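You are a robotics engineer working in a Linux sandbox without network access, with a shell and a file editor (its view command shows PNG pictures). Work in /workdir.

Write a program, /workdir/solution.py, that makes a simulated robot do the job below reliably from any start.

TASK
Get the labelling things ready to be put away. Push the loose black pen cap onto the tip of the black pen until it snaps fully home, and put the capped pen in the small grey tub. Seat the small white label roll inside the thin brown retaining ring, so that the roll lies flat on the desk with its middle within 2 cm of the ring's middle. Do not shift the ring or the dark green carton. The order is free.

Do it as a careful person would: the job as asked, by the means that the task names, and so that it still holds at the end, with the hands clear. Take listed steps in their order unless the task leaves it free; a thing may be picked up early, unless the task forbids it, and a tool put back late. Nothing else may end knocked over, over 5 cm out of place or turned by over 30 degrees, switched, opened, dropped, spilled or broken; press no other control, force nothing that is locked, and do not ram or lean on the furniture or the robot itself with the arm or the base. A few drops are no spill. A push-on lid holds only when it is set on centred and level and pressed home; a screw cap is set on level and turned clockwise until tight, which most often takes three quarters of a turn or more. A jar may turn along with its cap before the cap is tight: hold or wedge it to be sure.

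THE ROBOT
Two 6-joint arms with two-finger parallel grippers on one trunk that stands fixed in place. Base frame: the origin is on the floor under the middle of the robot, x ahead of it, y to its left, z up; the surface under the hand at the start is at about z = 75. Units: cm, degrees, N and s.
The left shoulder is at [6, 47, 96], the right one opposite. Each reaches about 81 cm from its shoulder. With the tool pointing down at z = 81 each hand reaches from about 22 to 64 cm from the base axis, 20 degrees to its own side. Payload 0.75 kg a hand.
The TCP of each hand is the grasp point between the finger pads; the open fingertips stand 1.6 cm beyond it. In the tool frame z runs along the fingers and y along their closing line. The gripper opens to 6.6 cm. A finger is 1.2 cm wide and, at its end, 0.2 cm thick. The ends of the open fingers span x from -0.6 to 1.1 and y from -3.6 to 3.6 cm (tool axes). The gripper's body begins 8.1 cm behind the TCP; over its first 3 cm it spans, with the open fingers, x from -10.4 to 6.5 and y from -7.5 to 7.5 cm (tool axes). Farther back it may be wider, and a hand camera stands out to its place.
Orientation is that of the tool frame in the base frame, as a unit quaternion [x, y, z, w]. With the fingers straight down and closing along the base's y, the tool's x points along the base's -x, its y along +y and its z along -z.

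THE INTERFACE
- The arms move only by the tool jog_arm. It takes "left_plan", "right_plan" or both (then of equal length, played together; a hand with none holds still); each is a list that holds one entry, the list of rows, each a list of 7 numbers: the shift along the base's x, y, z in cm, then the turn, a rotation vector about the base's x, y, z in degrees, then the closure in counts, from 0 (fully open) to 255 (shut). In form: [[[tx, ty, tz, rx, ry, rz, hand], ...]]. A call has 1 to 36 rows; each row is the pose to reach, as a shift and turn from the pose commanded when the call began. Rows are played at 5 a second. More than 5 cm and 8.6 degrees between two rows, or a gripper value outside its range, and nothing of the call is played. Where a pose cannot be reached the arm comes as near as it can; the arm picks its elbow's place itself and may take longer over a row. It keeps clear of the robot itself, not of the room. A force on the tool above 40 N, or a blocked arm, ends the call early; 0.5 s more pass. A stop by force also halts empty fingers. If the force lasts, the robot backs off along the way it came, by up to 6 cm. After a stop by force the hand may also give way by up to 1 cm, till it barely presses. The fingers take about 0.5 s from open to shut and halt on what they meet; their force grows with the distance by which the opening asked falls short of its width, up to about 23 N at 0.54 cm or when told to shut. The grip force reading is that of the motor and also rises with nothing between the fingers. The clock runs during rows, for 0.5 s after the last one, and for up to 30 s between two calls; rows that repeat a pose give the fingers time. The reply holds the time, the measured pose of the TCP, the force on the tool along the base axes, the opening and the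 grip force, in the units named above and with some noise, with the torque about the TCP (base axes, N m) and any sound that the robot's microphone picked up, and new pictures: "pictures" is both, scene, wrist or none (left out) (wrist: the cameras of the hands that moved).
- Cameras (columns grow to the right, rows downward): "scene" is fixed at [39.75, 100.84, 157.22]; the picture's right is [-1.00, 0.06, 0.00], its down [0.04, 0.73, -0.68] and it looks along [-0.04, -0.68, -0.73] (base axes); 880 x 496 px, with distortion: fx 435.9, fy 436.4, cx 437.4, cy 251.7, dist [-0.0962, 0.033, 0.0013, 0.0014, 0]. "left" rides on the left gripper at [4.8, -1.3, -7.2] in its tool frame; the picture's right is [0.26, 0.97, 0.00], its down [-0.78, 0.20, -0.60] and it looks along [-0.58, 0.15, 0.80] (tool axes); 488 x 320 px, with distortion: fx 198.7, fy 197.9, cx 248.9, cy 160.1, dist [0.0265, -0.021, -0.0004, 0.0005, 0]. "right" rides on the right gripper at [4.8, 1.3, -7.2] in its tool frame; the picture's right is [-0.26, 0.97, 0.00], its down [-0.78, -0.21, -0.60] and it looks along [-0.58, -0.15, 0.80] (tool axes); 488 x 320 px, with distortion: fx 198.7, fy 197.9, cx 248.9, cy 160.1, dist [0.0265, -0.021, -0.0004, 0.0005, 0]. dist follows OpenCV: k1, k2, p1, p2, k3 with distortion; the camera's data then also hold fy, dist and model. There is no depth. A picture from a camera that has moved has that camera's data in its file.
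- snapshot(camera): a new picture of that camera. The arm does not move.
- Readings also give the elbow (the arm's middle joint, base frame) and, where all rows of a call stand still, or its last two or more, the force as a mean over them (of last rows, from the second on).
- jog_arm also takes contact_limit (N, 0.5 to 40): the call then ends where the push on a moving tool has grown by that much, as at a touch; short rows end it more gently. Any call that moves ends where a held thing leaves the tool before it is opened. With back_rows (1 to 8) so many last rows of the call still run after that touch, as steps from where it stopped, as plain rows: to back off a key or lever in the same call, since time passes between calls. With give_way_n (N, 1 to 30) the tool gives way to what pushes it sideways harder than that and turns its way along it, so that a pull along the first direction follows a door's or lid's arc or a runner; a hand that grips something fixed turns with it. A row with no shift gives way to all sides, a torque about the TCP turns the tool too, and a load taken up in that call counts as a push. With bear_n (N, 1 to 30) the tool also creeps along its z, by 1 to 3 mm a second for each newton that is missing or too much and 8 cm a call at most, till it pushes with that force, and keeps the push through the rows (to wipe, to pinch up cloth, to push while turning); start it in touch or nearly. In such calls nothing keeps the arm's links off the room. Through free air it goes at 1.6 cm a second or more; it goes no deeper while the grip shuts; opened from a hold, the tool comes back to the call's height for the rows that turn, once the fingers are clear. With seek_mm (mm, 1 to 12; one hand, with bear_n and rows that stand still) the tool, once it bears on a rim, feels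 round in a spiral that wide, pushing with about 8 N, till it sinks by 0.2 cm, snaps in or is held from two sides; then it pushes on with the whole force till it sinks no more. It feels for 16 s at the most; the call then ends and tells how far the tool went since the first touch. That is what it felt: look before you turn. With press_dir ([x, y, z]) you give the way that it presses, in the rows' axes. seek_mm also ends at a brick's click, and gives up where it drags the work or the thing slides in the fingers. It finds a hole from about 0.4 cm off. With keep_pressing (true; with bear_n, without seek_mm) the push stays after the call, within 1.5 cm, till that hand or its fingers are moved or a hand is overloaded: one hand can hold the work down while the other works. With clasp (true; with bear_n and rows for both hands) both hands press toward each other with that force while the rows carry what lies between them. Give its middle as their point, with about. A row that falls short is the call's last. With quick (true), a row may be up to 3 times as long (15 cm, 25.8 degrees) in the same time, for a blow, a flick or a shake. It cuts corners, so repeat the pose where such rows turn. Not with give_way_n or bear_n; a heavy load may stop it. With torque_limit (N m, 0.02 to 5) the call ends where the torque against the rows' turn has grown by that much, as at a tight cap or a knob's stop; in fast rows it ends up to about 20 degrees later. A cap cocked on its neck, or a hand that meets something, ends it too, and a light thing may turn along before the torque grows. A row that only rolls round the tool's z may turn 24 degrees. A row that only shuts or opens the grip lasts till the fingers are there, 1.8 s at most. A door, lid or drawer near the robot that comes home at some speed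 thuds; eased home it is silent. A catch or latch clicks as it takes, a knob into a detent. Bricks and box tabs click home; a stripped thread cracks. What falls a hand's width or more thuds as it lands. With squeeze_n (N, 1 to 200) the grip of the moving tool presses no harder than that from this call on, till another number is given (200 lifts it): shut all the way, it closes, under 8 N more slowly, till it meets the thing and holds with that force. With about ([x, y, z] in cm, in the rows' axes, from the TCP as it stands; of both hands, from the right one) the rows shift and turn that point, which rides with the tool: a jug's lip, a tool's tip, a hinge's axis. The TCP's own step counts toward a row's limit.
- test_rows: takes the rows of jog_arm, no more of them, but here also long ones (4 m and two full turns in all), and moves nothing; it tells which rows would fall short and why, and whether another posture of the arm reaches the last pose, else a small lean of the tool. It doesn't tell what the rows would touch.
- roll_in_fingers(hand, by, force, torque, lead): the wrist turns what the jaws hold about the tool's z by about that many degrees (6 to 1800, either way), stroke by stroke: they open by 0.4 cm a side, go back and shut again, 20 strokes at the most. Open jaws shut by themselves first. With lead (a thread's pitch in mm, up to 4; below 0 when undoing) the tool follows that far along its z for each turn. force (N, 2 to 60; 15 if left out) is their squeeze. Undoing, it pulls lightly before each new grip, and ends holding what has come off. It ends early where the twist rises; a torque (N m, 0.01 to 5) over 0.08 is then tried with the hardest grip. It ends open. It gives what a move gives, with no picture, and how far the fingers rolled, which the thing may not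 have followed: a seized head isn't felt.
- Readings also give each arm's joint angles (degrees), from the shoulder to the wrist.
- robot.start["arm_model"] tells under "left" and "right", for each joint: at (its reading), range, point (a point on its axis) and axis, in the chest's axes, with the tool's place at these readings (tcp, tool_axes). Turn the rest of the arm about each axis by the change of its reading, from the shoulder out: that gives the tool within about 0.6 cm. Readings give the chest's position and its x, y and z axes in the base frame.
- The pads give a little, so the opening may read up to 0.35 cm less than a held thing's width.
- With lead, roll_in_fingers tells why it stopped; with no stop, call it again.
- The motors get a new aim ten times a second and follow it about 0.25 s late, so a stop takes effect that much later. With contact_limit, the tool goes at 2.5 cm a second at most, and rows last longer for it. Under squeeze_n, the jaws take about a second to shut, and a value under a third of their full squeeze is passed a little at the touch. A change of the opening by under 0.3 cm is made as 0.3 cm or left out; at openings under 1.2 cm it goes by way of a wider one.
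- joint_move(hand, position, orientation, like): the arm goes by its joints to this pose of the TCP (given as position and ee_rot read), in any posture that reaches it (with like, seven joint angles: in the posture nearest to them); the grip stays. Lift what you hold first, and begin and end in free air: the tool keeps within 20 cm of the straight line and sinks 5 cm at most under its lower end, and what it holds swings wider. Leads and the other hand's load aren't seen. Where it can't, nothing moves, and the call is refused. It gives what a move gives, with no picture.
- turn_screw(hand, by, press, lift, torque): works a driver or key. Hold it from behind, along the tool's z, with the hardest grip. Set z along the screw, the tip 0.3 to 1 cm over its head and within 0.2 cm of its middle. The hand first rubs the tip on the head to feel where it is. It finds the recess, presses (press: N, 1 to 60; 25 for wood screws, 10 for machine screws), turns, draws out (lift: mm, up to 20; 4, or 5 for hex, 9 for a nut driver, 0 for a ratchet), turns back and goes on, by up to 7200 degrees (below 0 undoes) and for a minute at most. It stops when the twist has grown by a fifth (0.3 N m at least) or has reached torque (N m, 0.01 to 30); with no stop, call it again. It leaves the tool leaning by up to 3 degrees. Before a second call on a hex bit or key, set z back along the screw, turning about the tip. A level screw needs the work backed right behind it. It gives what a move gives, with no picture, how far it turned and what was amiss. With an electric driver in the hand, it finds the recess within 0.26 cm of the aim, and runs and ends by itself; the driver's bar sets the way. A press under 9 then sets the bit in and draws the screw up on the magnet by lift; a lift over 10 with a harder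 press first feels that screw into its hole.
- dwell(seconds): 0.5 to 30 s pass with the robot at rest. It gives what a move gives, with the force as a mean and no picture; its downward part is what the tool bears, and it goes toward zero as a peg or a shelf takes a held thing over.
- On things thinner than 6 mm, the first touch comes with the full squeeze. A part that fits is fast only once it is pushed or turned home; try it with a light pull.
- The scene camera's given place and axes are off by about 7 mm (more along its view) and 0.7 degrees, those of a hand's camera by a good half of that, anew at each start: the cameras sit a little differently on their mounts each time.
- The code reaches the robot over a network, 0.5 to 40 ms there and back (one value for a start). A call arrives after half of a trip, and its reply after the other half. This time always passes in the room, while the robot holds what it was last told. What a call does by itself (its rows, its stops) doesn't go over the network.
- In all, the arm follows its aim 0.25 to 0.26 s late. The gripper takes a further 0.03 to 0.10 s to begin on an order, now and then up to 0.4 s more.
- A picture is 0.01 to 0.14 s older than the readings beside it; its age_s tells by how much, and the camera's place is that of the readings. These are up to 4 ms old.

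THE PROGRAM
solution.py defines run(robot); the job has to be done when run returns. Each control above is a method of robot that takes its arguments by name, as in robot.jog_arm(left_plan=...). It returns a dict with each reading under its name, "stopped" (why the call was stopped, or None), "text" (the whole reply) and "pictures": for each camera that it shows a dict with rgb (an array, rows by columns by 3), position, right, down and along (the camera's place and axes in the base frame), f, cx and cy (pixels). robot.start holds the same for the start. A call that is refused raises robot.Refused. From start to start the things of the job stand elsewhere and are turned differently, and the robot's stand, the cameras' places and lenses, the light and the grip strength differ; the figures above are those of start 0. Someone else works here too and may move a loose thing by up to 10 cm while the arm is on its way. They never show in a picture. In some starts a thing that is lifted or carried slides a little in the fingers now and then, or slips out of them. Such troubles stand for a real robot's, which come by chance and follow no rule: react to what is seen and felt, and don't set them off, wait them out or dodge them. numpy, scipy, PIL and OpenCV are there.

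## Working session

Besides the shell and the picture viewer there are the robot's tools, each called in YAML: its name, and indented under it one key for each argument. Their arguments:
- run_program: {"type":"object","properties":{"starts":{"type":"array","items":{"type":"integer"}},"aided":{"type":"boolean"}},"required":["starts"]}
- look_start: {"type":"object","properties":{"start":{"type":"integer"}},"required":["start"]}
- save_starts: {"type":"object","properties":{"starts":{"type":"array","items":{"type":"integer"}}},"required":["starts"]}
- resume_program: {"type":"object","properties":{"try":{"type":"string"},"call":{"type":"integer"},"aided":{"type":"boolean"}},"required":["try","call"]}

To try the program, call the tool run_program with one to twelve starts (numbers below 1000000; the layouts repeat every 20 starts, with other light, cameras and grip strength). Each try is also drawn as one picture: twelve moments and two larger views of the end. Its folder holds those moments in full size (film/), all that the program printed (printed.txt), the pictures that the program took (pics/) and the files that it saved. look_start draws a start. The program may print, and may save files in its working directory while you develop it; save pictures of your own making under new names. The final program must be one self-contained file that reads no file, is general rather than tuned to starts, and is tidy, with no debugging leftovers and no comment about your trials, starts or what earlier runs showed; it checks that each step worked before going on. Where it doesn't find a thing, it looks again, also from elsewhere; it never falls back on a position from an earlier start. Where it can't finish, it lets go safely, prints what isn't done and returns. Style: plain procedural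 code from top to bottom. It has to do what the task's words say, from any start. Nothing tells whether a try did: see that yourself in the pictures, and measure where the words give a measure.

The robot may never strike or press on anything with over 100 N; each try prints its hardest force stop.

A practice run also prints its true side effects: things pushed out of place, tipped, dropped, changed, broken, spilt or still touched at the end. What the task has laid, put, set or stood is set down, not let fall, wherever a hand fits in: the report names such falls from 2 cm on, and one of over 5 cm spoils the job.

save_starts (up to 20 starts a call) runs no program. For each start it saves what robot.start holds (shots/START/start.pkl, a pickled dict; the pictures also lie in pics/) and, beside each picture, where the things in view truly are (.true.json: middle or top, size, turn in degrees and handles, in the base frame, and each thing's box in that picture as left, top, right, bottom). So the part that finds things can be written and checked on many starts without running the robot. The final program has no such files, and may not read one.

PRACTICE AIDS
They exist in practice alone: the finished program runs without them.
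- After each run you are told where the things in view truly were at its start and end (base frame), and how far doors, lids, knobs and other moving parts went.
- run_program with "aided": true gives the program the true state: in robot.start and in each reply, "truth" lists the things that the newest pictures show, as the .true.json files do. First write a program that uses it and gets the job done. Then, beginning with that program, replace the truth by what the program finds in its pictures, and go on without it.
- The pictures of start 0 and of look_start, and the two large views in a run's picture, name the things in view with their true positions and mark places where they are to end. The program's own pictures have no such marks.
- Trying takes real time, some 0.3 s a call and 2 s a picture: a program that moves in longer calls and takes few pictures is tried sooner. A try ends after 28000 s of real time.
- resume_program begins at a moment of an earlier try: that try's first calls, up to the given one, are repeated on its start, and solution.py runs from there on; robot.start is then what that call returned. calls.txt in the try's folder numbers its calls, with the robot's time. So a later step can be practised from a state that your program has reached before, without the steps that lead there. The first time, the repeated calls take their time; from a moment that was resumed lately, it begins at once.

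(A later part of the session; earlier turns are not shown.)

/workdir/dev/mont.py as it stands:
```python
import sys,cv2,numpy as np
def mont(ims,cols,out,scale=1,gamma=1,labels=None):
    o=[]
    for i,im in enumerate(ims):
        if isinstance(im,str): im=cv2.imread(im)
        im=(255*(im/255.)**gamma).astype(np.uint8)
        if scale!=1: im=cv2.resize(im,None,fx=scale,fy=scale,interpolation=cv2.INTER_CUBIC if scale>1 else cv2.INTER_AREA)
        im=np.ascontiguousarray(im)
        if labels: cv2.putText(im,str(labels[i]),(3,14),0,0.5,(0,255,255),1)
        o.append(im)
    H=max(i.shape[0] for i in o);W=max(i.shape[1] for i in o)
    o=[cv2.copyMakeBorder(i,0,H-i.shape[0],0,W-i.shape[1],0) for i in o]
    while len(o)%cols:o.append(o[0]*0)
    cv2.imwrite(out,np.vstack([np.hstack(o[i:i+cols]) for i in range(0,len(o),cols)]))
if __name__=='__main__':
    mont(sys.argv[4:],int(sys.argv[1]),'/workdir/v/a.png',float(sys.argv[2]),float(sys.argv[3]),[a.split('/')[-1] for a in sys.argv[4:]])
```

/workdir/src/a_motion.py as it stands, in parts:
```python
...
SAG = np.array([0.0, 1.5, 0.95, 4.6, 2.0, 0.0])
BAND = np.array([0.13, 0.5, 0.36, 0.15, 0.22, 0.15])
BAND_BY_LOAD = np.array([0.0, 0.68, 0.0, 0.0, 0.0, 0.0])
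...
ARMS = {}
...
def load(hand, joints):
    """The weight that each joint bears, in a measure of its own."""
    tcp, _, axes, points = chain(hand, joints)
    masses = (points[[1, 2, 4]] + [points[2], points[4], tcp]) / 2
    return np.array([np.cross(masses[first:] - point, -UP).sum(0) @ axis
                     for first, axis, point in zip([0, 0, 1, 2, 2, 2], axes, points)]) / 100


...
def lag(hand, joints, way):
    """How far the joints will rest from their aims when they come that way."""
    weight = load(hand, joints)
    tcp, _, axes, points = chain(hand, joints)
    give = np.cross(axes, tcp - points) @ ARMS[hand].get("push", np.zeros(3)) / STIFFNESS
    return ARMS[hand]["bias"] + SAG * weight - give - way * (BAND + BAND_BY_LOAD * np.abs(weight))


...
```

View /workdir/v/a.png

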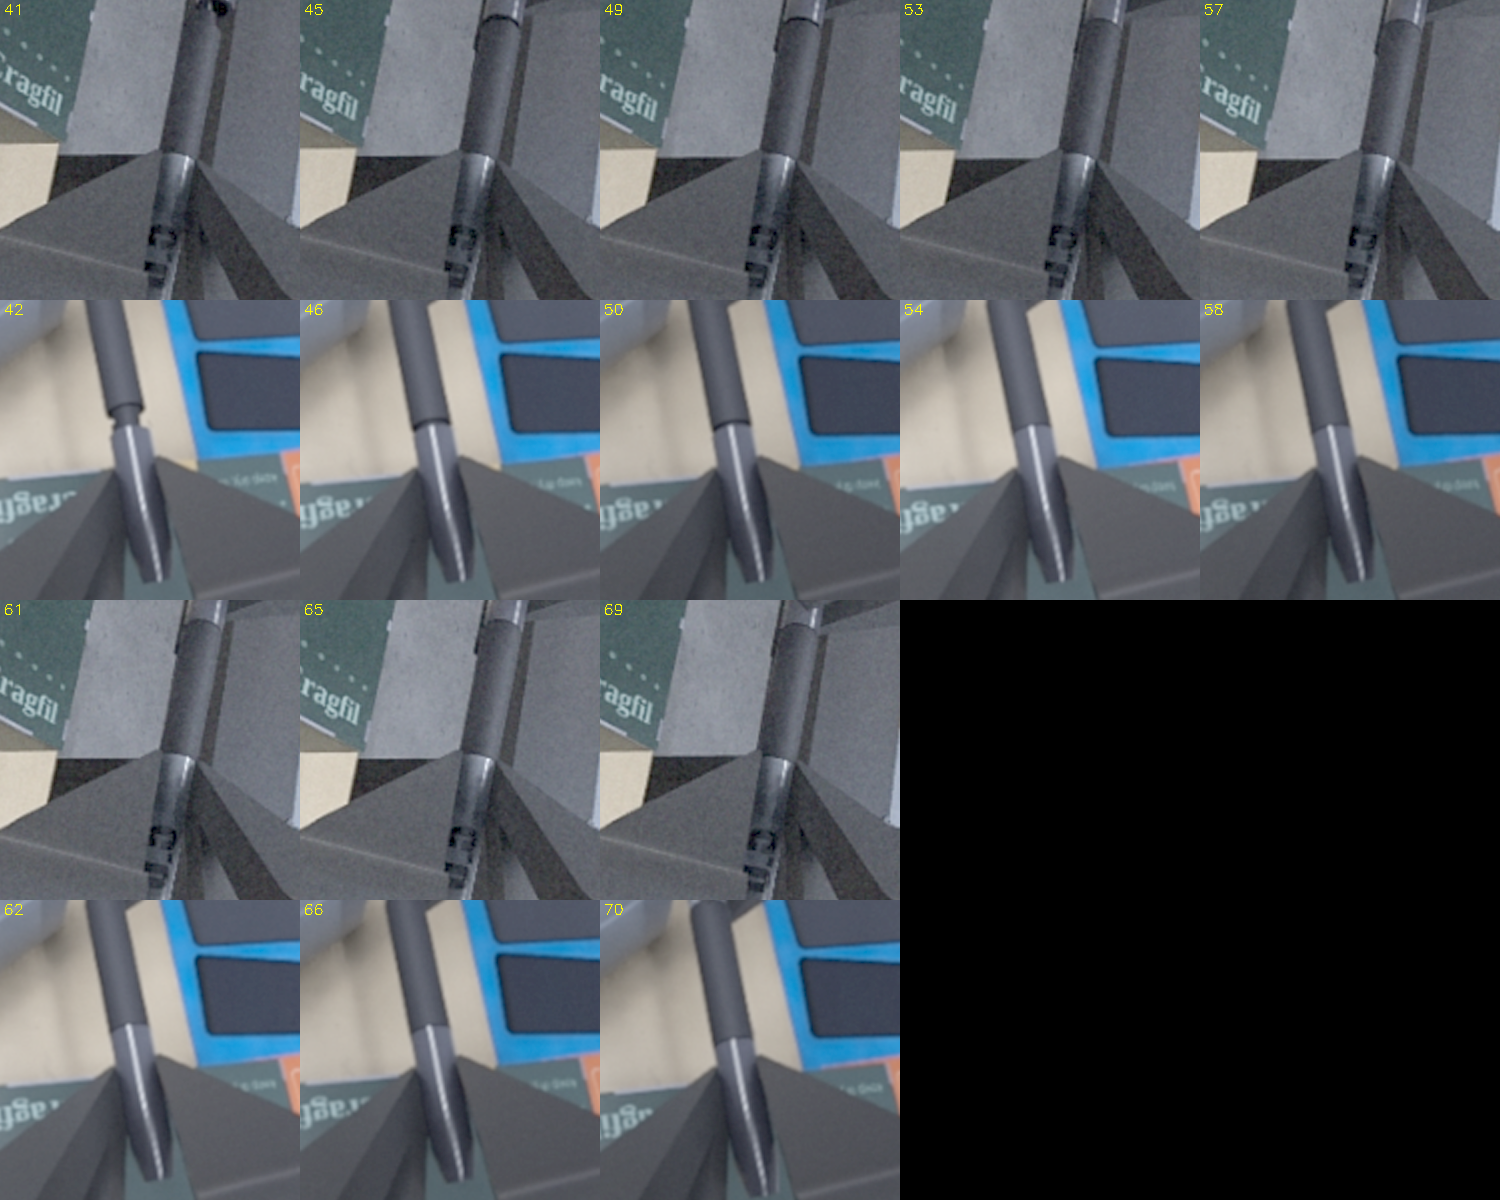

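```bash
cd /workdir/dev && cat > an23.py <<'EOF'
from ld import *
L=pickle.load(open(sys.argv[1]+'/log.pkl','rb')); h=sys.argv[4]
for i in range(int(sys.argv[2]),int(sys.argv[3])):
    n,kw,o,ex=L[i]
    if n=='jog_arm' and h+'_plan' in kw:
        a=ex['state'][0][h]; b=L[i+1][3]['state'][0][h]; ARMS.update(ex['state'][0])
        aim=b['aim']; tgt=aim.copy()
        for _ in range(3): tgt=aim+lag(h,tgt,a['way'])
        print(i,len(kw[h+'_plan'][0]),'want',tgt-a['read'],'got',b['read']-a['read'],'way',a['way'].astype(int),'q-a',b['read']-aim-SAG*load(h,aim))
print(load(h,aim),BAND+BAND_BY_LOAD*np.abs(load(h,aim)))
EOF
python3 an23.py ../runs/015_start5 1 46 right;  python3 an23.py ../runs/015_start5 1 46 left
```

```text
3 1 want [ 0.48  1.18 -3.04 -7.37  1.63  7.08] got [ 0.48  1.28 -3.49 -7.43  1.67  7.46] way [ 1  1 -1 -1  1  1] q-a [-0.39 -0.6  -0.02  1.54 -0.01 -1.45]
4 1 want [ 0.   -0.11  0.45  0.07 -0.04 -0.38] got [ 0.14  0.03  0.48 -0.09 -0.33 -0.23] way [ 1 -1  1  1 -1 -1] q-a [-0.25  1.84 -0.63  1.1   0.14 -1.07]
5 1 want [-0.14 -0.14 -0.02  0.15  0.29 -0.16] got [-0.02 -0.33  0.16  0.35 -0.   -0.21] way [-1 -1  1  1  1 -1] q-a [ 0.11  1.62 -0.45  1.33 -0.53 -1.16]
6 1 want [-0.12  0.19 -0.18 -0.2   0.29  0.06] got [-0.23 -0.01 -0.16 -0.33  0.67  0.16] way [-1  1 -1 -1  1  1] q-a [-0.02 -0.87  0.25  1.45 -0.09 -1.34]
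7 1 want [ 0.11  0.21 -0.02  0.13 -0.38 -0.1 ] got [-0.    0.09 -0.31 -0.56  0.11  0.53] way [ 1  1 -1  1 -1 -1] q-a [-0.37 -0.95 -0.04  0.48  0.76 -0.44]
8 1 want [ 0.11  0.12  0.29  0.7  -0.49 -0.63] got [ 0.14  0.04  0.55  0.66 -0.59 -0.79] way [ 1  1  1  1 -1 -1] q-a [-0.32 -1.   -0.43  0.66  0.57 -0.75]
9 1 want [-0.03  0.08 -0.26  0.04  0.1   0.16] got [-0.07  0.05 -0.09  0.11  0.35  0.53] way [-1  1 -1  1  1  1] q-a [-0.1  -1.02  0.4   0.74  0.4  -0.65]
10 1 want [ 0.03  0.03 -0.17 -0.08 -0.25 -0.36] got [ 0.08  0.08 -0.16  0.15 -0.64 -1.38] way [ 1  1 -1 -1 -1 -1] q-a [-0.3  -0.96  0.37  1.26  0.39 -1.44]
13 1 want [ 0.19 -0.19  0.78  0.14 -1.11  0.38] got [ 0.15 -0.05  0.79 -0.04 -0.88  0.67] way [ 1 -1  1  1 -1  1] q-a [-0.36  1.48 -0.35  0.73  0.7  -0.91]
14 1 want [ 0.05 -0.14 -0.01  0.18 -0.23 -0.28] got [ 0.02 -0.08  0.26  1.91 -0.84 -2.06] way [ 1 -1  1  1 -1 -1] q-a [-0.37  1.52 -0.09  2.5   0.04 -2.45]
15 1 want [ 0.02 -0.06 -0.26 -1.73  0.61  1.78] got [-0.03 -0.02 -0.42 -1.28  1.09  1.09] way [ 1 -1 -1 -1  1  1] q-a [-0.43  1.54  0.41  2.    0.21 -2.14]
16 1 want [ 0.06 -0.04  0.16 -0.46 -0.48  0.69] got [ 0.12 -0.07  0.04 -0.77 -0.52  0.94] way [ 1 -1  1 -1 -1  1] q-a [-0.35  1.51 -0.4   1.59  0.51 -1.68]
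17 1 want [-0.06  0.03  0.12  0.31  0.04 -0.25] got [ 0.01 -0.02  0.44  1.04 -0.11 -0.96] way [-1 -1  1  1  1 -1] q-a [-0.04  1.47 -0.05  2.08 -0.07 -2.15]
18 1 want [-0.07  0.05 -0.32 -0.72  0.15  0.71] got [ 0.01 -0.04 -0.24 -2.1  -0.23  2.18] way [-1  1 -1 -1  1  1] q-a [ 0.03 -0.93  0.68  0.76 -0.42 -0.75]
19 1 want [-0.08  0.09 -0.07  1.38  0.39 -1.47] got [-0.06  0.1  -0.24  1.04  0.52 -1.36] way [-1  1 -1  1  1 -1] q-a [ 0.03 -0.9   0.5   1.02 -0.21 -1.33]
20 1 want [-0.02 -0.01  0.17  0.33 -0.13 -0.1 ] got [ 0.01 -0.02  0.08  0.53 -0.32 -0.12] way [-1  1  1  1 -1 -1] q-a [ 0.06 -0.91 -0.27  1.28  0.02 -1.36]
23 1 want [ 0.05 -0.08  0.27 -0.69 -0.03  0.51] got [ 0.03 -0.01  0.07 -1.49  0.17  1.45] way [ 1 -1  1 -1 -1  1] q-a [-0.23  1.47 -0.46  0.75  0.24 -0.72]
24 1 want [ 0.02 -0.07  0.2   0.79 -0.19 -0.93] got [-0.   -0.   -0.07  0.12  0.12 -0.05] way [ 1 -1  1  1 -1 -1] q-a [-0.24  1.52 -0.69  0.09  0.51  0.  ]
25 1 want [ 0.02 -0.06  0.27  0.67 -0.31 -0.88] got [-0.05  0.    0.18  1.24 -0.34 -1.43] way [ 1 -1  1  1 -1 -1] q-a [-0.3   1.58 -0.72  0.85  0.42 -0.95]
26 1 want [ 0.06 -0.07  0.08 -0.57  0.03  0.54] got [ 0.09 -0.01  0.04 -0.08 -0.27  0.13] way [ 1 -1  1 -1 -1  1] q-a [-0.27  1.62 -0.74  1.52  0.13 -1.55]
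27 1 want [-0.02 -0.06  0.04 -0.49  0.3   0.42] got [ 0.07 -0.05  0.22 -0.95  0.32  0.91] way [ 1 -1  1 -1  1  1] q-a [-0.18  1.62 -0.55  0.96 -0.23 -0.97]
28 1 want [-0.09 -0.01 -0.18  0.47 -0.02 -0.49] got [-0.21 -0.02 -0.12  0.65  0.42 -0.77] way [-1 -1 -1  1  1 -1] q-a [-0.06  1.6   0.18  0.94  0.2  -1.05]
29 1 want [ 0.12  0.01 -0.06 -0.18 -0.44  0.26] got [ 0.   -0.   -0.1   1.03 -0.94 -0.81] way [ 1 -1 -1 -1 -1  1] q-a [-0.41  1.59  0.12  2.41  0.06 -2.36]
30 1 want [ 0.12  0.01  0.05 -1.22  0.5   1.08] got [ 0.05 -0.05  0.2  -1.64  0.74  1.38] way [ 1 -1  1 -1  1  1] q-a [-0.46  1.53 -0.43  1.26 -0.04 -1.47]
31 1 want [ 0.04  0.13 -0.19  0.52 -0.13 -0.31] got [ 0.05 -0.03  0.07  2.04 -0.39 -1.78] way [ 1  1 -1  1 -1 -1] q-a [-0.44 -0.93  0.52  2.56  0.09 -2.69]
32 1 want [ 0.09  0.32 -0.52 -1.85  0.28  1.86] got [ 0.28  0.17 -0.36 -2.35  0.25  2.42] way [ 1  1 -1 -1  1  1] q-a [-0.25 -1.04  0.63  1.32 -0.32 -1.45]
35 1 want [-0.09  0.31 -0.42  0.16  0.04 -0.14] got [ 0.03  0.55 -0.68  0.12  0.15 -0.1 ] way [-1  1 -1  1  1 -1] q-a [ 0.08 -0.78  0.34  1.08 -0.2  -1.22]
36 1 want [ 0.03 -0.01 -0.12 -0.43 -0.08  0.53] got [-0.1   0.18 -0.42 -0.55 -0.01  0.73] way [-1  1 -1 -1 -1  1] q-a [-0.07 -0.63  0.09  1.27  0.28 -1.32]
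39 1 want [ 0.22 -0.06  0.08 -0.17 -0.05  0.13] got [ 0.14  0.    0.    0.18 -0.25 -0.38] way [ 1 -1  1 -1 -1  1] q-a [-0.38  1.72 -0.65  1.65  0.07 -1.88]
40 1 want [ 0.12 -0.   -0.02 -0.48  0.2   0.67] got [ 0.17 -0.08  0.04 -0.9   0.22  1.21] way [ 1 -1  1 -1  1  1] q-a [-0.31  1.63 -0.57  1.16 -0.31 -1.23]
43 1 want [-0.01  0.16 -0.2   0.26 -0.01 -0.35] got [-0.18  0.47 -0.59  0.9   0.72 -1.01] way [ 1  1 -1  1  1 -1] q-a [-0.49 -0.37 -0.25  1.58  0.41 -1.7 ]
44 1 want [ 0.25 -0.18  0.17 -0.92 -0.7   1.  ] got [ 0.37 -0.04  0.08 -1.32 -0.77  1.54] way [ 1 -1  1 -1 -1  1] q-a [-0.34  2.05 -0.99  1.32  0.54 -1.28]
[ 0.    0.94  0.49 -0.02  0.06 -0.  ] [0.13 1.14 0.36 0.15 0.22 0.15]
31 1 want [ 0.03  0.03 -0.05  0.01 -0.01  0.03] got [ 0.08  0.03 -0.07 -0.02 -0.01 -0.01] way [ 1  1 -1 -1 -1  1] q-a [-0.43 -0.83  0.66  0.58  0.15 -0.82]
32 1 want [ 0.06  0.11 -0.21  0.08 -0.04  0.2 ] got [ 0.15  0.11 -0.39 -0.03 -0.02  0.31] way [ 1  1 -1  1 -1  1] q-a [-0.34 -0.84  0.49  0.18  0.17 -0.69]
35 1 want [ 0.03  0.13 -0.07  0.16 -0.06  0.05] got [ 0.12  0.05 -0.17 -0.01 -0.01  0.07] way [ 1  1 -1  1 -1  1] q-a [-0.27 -0.91  0.43  0.03  0.22 -0.7 ]
36 1 want [ 0.08  0.24 -0.24  0.23 -0.11  0.2 ] got [ 0.11  0.02 -0.02  0.28 -0.32  0.1 ] way [ 1  1 -1  1 -1  1] q-a [-0.26 -1.12  0.67  0.12 -0.01 -0.8 ]
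39 1 want [ 0.06  0.33 -0.42 -0.02  0.18  0.23] got [ 0.    0.45 -0.34  0.13  0.48  0.24] way [ 1  1 -1  1  1  1] q-a [-0.33 -0.96  0.7   0.26 -0.1  -0.78]
40 1 want [ 0.1  -0.08 -0.17 -0.13 -0.32  0.05] got [ 0.07 -0.09  0.11 -0.13 -0.59 -0.12] way [ 1 -1 -1 -1 -1  1] q-a [-0.35  1.48  0.96  0.53 -0.01 -0.95]
43 1 want [ 0.09  0.07 -0.39  0.02  0.26  0.25] got [ 0.09  0.33 -1.21 -0.39  0.46  0.62] way [ 1  1 -1 -1  1  1] q-a [-0.34 -0.73  0.09  0.11 -0.18 -0.55]
44 1 want [ 0.1  -0.16  0.61  0.45 -0.24 -0.24] got [ 0.16  0.13  0.13  0.52 -0.01 -0.31] way [ 1 -1  1  1 -1 -1] q-a [-0.28  1.98 -0.78 -0.02  0.45 -0.39]
[ 0.    1.06  0.42 -0.09 -0.02  0.  ] [0.13 1.22 0.36 0.15 0.22 0.15]
```

```bash
cd /workdir; ls; ls src dev runs; wc -l src/*.py; cat src/a_motion.py
```

```text
dev
pics
runs
shots
solution.py
src
start0
v
dev:
an1.py
an10.py
an11.py
an12.py
an13.py
an14.py
an15.py
an16.py
an17.py
an18.py
an19.py
an2.py
an20.py
an21.py
an22.py
an23.py
an3.py
an4.py
an5.py
an6.py
an7.py
an8.py
an9.py
ba.py
base.py
build.py
chk.py
crop.py
fing.py
geo.py
harness.py
kin.py
ld.py
mont.py
show.py
t1.py
t2.py
t3.py
t4.py

runs:
002_start8
003_start5
003_start8
004_start8
005_start11
005_start17
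006_start8
007_start8
008_start0
008_start10
008_start14
008_start18
008_start5
009_start5
010_start5
011_start5
012_start5
013_start5
014_start5
015_start5

src:
a_motion.py
b_camera.py
c_shapes.py
d_find.py
e_plan.py
f_look.py
g_grasp.py
h_join.py
  282 src/a_motion.py
  247 src/b_camera.py
  202 src/c_shapes.py
  133 src/d_find.py
  120 src/e_plan.py
   54 src/f_look.py
   97 src/g_grasp.py
   58 src/h_join.py
 1193 total
"""Cap the pen, lay it in the tub, and seat the label roll in its ring.

Units are cm and degrees. Poses are true poses in the base frame: the joint
offsets and the hand cameras' mounts are calibrated from pictures first.
"""
import itertools

import cv2
import numpy as np
from scipy.ndimage import map_coordinates
from scipy.optimize import least_squares
from scipy.spatial.transform import Rotation

HANDS = ("left", "right")
SIDE = {"left": 1, "right": -1}
UP = np.array([0.0, 0.0, 1.0])
JOINTS = [0, 1, 3, 4, 5, 6]
OPEN, SHUT = 0, 255
FULL_GAP = 6.6
WRIST_LENGTH = 20.0
REACH = 58.3

# A joint rests SAG * load from its aim, give or take its friction band.
SAG = np.array([0.0, 1.5, 0.95, 4.6, 2.0, 0.0])
BAND = np.array([0.13, 0.5, 0.36, 0.15, 0.22, 0.15])
BAND_BY_LOAD = np.array([0.0, 0.68, 0.0, 0.0, 0.0, 0.0])
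# N cm of torque for each degree that a joint is held from its aim.
STIFFNESS = np.array([280.0, 280.0, 280.0, 120.0, 150.0, 150.0])

ARMS = {}


class Trouble(Exception):
    """A step that could not be done."""


# ---------------------------------------------------------------- kinematics

def turn(vector):
    return cv2.Rodrigues(np.radians(np.asarray(vector, float)))[0]


def turn_of(matrix):
    return Rotation.from_matrix(matrix).as_rotvec(degrees=True)


def unit(vector):
    vector = np.asarray(vector, float)
    return vector / np.maximum(np.linalg.norm(vector, axis=-1, keepdims=True), 1e-12)


def flat(heading):
    return np.array([np.cos(np.radians(heading)), np.sin(np.radians(heading)), 0.0])


def heading_of(vector):
    return np.degrees(np.arctan2(vector[1], vector[0]))


def lean(heading, tilt=0.0, roll=0.0, over=False):
    """Tool axes: the fingers lean by tilt towards the heading and roll about it.

    The hand camera rides under the fingers, or above them with over.
    """
    down = np.diag([1.0, -1.0, -1.0] if over else [-1.0, 1.0, -1.0])
    return turn([0, 0, heading]) @ turn([roll, 0, 0]) @ turn([0, -tilt, 0]) @ down


def chain(hand, joints):
    """The tool's place and axes, and each joint's axis and a point on it."""
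    arm = ARMS[hand]
    rot, shift, axes, points = np.eye(3), np.zeros(3), [], []
    for axis, point, angle in zip(arm["axes"], arm["points"], joints - arm["at"]):
        axes.append(rot @ axis)
        points.append(rot @ point + shift)
        step = turn(axis * angle)
        shift = shift + rot @ (point - step @ point)
        rot = rot @ step
    return rot @ arm["tcp"] + shift, rot @ arm["tool"], np.array(axes), np.array(points)


def solve(hand, place, axes, joints):
    """The joint angles for a pose, found from a guess nearby."""
    joints = np.array(joints, float)
    for _ in range(60):
        now, now_axes, hinges, points = chain(hand, joints)
        error = np.r_[place - now, np.radians(turn_of(axes @ now_axes.T)) * WRIST_LENGTH]
        if np.abs(error).max() < 1e-3:
            break
        jac = np.c_[np.cross(hinges, now - points), hinges * WRIST_LENGTH].T
        step = np.degrees(np.linalg.solve(jac.T @ jac + 0.05 * np.eye(6), jac.T @ error))
        joints += step * min(1.0, 10.0 / max(np.abs(step).max(), 1e-9))
    return joints


def stretch(hand, place, axes):
    """The distance from shoulder to wrist at a pose."""
    return np.linalg.norm(place - WRIST_LENGTH * axes[:, 2] - ARMS[hand]["points"][1])


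def posture(hand, place, axes):
    """Joint angles for a pose with elbow and wrist bent their usual way, or None."""
    if stretch(hand, place, axes) > REACH:
        return None
    arm = ARMS[hand]
    joints = np.array([0.0, 25.0, 75.0, 0.0, 0.0, 0.0])
    wrist = place - WRIST_LENGTH * axes[:, 2]
    joints[0] = -SIDE[hand] * heading_of(wrist - arm["points"][1])
    straight = chain(hand, joints)
    for _ in range(8):
        _, _, hinges, points = straight
        jac = np.cross(hinges[:3], points[4] - points[:3]).T
        joints[:3] += np.clip(np.degrees(np.linalg.lstsq(jac, wrist - points[4], rcond=None)[0]), -20, 20)
        straight = chain(hand, joints)
    _, tool, hinges, _ = straight
    swing = np.cross(tool[:, 2], axes[:, 2])
    joints[3] = np.degrees(np.arctan2(np.cross(hinges[4], swing) @ hinges[3], hinges[4] @ swing))
    joints[4] = np.degrees(np.arccos(np.clip(tool[:, 2] @ axes[:, 2], -1, 1)))
    _, tool, hinges, _ = chain(hand, joints)
    joints[5] = turn_of(axes @ tool.T) @ hinges[5]
    joints = solve(hand, place, axes, joints)
    low, high = (arm["range"] + arm["offset"][:, None]).T
    if np.any(joints < low + 4) or np.any(joints > high - 4) or joints[4] < 15:
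        return None
    return joints


def pose(hand):
    """Where the tool truly is."""
    return chain(hand, ARMS[hand]["read"] + ARMS[hand]["offset"])[:2]


def load(hand, joints):
    """The weight that each joint bears, in a measure of its own."""
    tcp, _, axes, points = chain(hand, joints)
    masses = (points[[1, 2, 4]] + [points[2], points[4], tcp]) / 2
    return np.array([np.cross(masses[first:] - point, -UP).sum(0) @ axis
                     for first, axis, point in zip([0, 0, 1, 2, 2, 2], axes, points)]) / 100


# -------------------------------------------------------------------- motion

def set_up(robot):
    chest = np.array(robot.start["chest position"], float)
    for hand in HANDS:
        model = robot.start["arm_model"][hand]
        left, _, right = np.linalg.svd(np.array(model["tool_axes"]).T)
        ARMS[hand] = dict(
            at=np.array(model["at"])[JOINTS], range=np.array(model["range"])[JOINTS],
            axes=unit(np.array(model["axis"])[JOINTS]), points=np.array(model["point"])[JOINTS] + chest,
            tcp=model["tcp"] + chest, tool=left @ right, offset=np.zeros(6), mount=np.zeros(6),
            grip=OPEN, held=None, push=np.zeros(3))
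    take_readings(robot.start)
    for hand in HANDS:
        forget_aim(hand)


def take_readings(reply):
    for hand in HANDS:
        axes = Rotation.from_quat(reply[hand + "_ee_rot"]).as_matrix()
        guess = np.array(reply[hand + "_joint angles"])[JOINTS]
        ARMS[hand]["read"] = solve(hand, np.array(reply[hand + "_position"]), axes, guess)
        ARMS[hand]["gap"] = reply[hand + "_finger_gap"]
    return reply


def forget_aim(hand):
    """Guess the commanded pose anew, as after a call that was cut short."""
    arm = ARMS[hand]
    arm["aim"] = arm["read"] - SAG * load(hand, arm["read"])
    arm["way"] = np.zeros(6)
    arm["bias"] = np.zeros(6)


def lag(hand, joints, way):
    """How far the joints will rest from their aims when they come that way."""
    weight = load(hand, joints)
    tcp, _, axes, points = chain(hand, joints)
    give = np.cross(axes, tcp - points) @ ARMS[hand].get("push", np.zeros(3)) / STIFFNESS
    return ARMS[hand]["bias"] + SAG * weight - give - way * (BAND + BAND_BY_LOAD * np.abs(weight))


def rows_for(hand, aims, grip):
    place, axes = chain(hand, ARMS[hand]["aim"])[:2]
    poses = [chain(hand, aim)[:2] for aim in aims]
    return [[[*map(float, p - place), *map(float, turn_of(a @ axes.T)), int(grip)] for p, a in poses]]


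def row_size(hand, first, second):
    """A step between two aims, as a share of the largest that a row may make."""
    (p, a), (q, b) = chain(hand, first)[:2], chain(hand, second)[:2]
    return max(np.linalg.norm(q - p) / 4.8, np.linalg.norm(turn_of(b @ a.T)) / 8.2)


def follow(robot, paths, **options):
    """Lead the joints along paths of readings, with aims that make up for friction."""
    aims = {hand: [ARMS[hand]["aim"]] for hand in paths}
    last = {hand: ARMS[hand]["read"] for hand in paths}
    for step in zip(*paths.values()):
        wanted = {}
        for hand, joints in zip(paths, step):
            arm = ARMS[hand]
            moves = np.abs(joints - last[hand]) > 0.03
            arm["way"] = np.where(moves, np.sign(joints - last[hand]), arm["way"])
            last[hand] = np.where(moves, joints, last[hand])
            wanted[hand] = joints - lag(hand, joints, arm["way"])
        parts = int(np.ceil(max(row_size(hand, aims[hand][-1], wanted[hand]) for hand in paths) + 1e-6))
        for hand in paths:
            aims[hand] += list(np.linspace(aims[hand][-1], wanted[hand], parts + 1)[1:])
    count = len(next(iter(aims.values())))
    for first in range(1, count, 36):
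        plans = {hand + "_plan": rows_for(hand, aims[hand][first:first + 36], ARMS[hand]["grip"])
                 for hand in paths}
        reply = take_readings(robot.jog_arm(**plans, **options))
        if reply["stopped"]:
            for hand in paths:
                forget_aim(hand)
            return reply
        for hand in paths:
            ARMS[hand]["aim"] = aims[hand][first:first + 36][-1]
    for hand, path in paths.items():
        ARMS[hand]["bias"] += np.clip(ARMS[hand]["read"] - path[-1], -0.6, 0.6) * 0.8
    return reply


def eased(count):
    share = np.arange(1, count + 1) / count
    return 0.25 * share + 0.75 * (1 - np.cos(np.pi * share)) / 2


def swing(robot, goals):
    """Go through free air by the joints to poses, given by hand."""
    ends = {}
    for hand, (place, axes) in goals.items():
        joints = posture(hand, np.asarray(place, float), axes)
        if joints is None:
            raise Trouble(f"the {hand} hand cannot reach {np.round(place)}")
        ends[hand] = joints - ARMS[hand]["offset"]
    count = 2 + int(max(np.abs((ends[h] - ARMS[h]["read"]) / [2.5, 2.5, 4, 6, 5, 6]).max() for h in ends))
    return follow(robot, {hand: [ARMS[hand]["read"] + (end - ARMS[hand]["read"]) * share
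                                 for share in eased(count)] for hand, end in ends.items()})


def glide(robot, goals, speed=8.0, **options):
    """Go in straight lines to poses, given by hand."""
    moves = {}
    for hand, (place, axes) in goals.items():
        start, start_axes = pose(hand)
        moves[hand] = start, start_axes, place - start, turn_of(axes @ start_axes.T)
    count = 1 + int(max(max(np.linalg.norm(shift) * 5 / speed, np.linalg.norm(twist) * 1.8 / speed)
                        for _, _, shift, twist in moves.values()))
    paths = {}
    for hand, (start, start_axes, shift, twist) in moves.items():
        joints, paths[hand] = ARMS[hand]["read"] + ARMS[hand]["offset"], []
        for share in eased(count):
            joints = solve(hand, start + shift * share, turn(twist * share) @ start_axes, joints)
            paths[hand].append(joints - ARMS[hand]["offset"])
    return follow(robot, paths, **options)


def settle(robot, goals, within=0.08, speed=8.0):
    """Glide to poses and correct till the tools are there. Tells whether they are."""
    for _ in range(8):
        if glide(robot, goals, speed)["stopped"]:
            return False
        goals = {hand: goal for hand, goal in goals.items()
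                 if np.linalg.norm(pose(hand)[0] - goal[0]) > within
                 or np.linalg.norm(turn_of(pose(hand)[1] @ goal[1].T)) > 10 * within}
        if not goals:
            return True
    return all(np.linalg.norm(pose(hand)[0] - goal[0]) < 3 * within for hand, goal in goals.items())


def counts_for(gap):
    return int(round(SHUT * (1 - gap / FULL_GAP)))


def set_grip(robot, hand, counts, **options):
    ARMS[hand]["grip"] = counts
    rows = [[[0.0] * 6 + [counts]] * 3]
    return take_readings(robot.jog_arm(**{hand + "_plan": rows}, **options))
```

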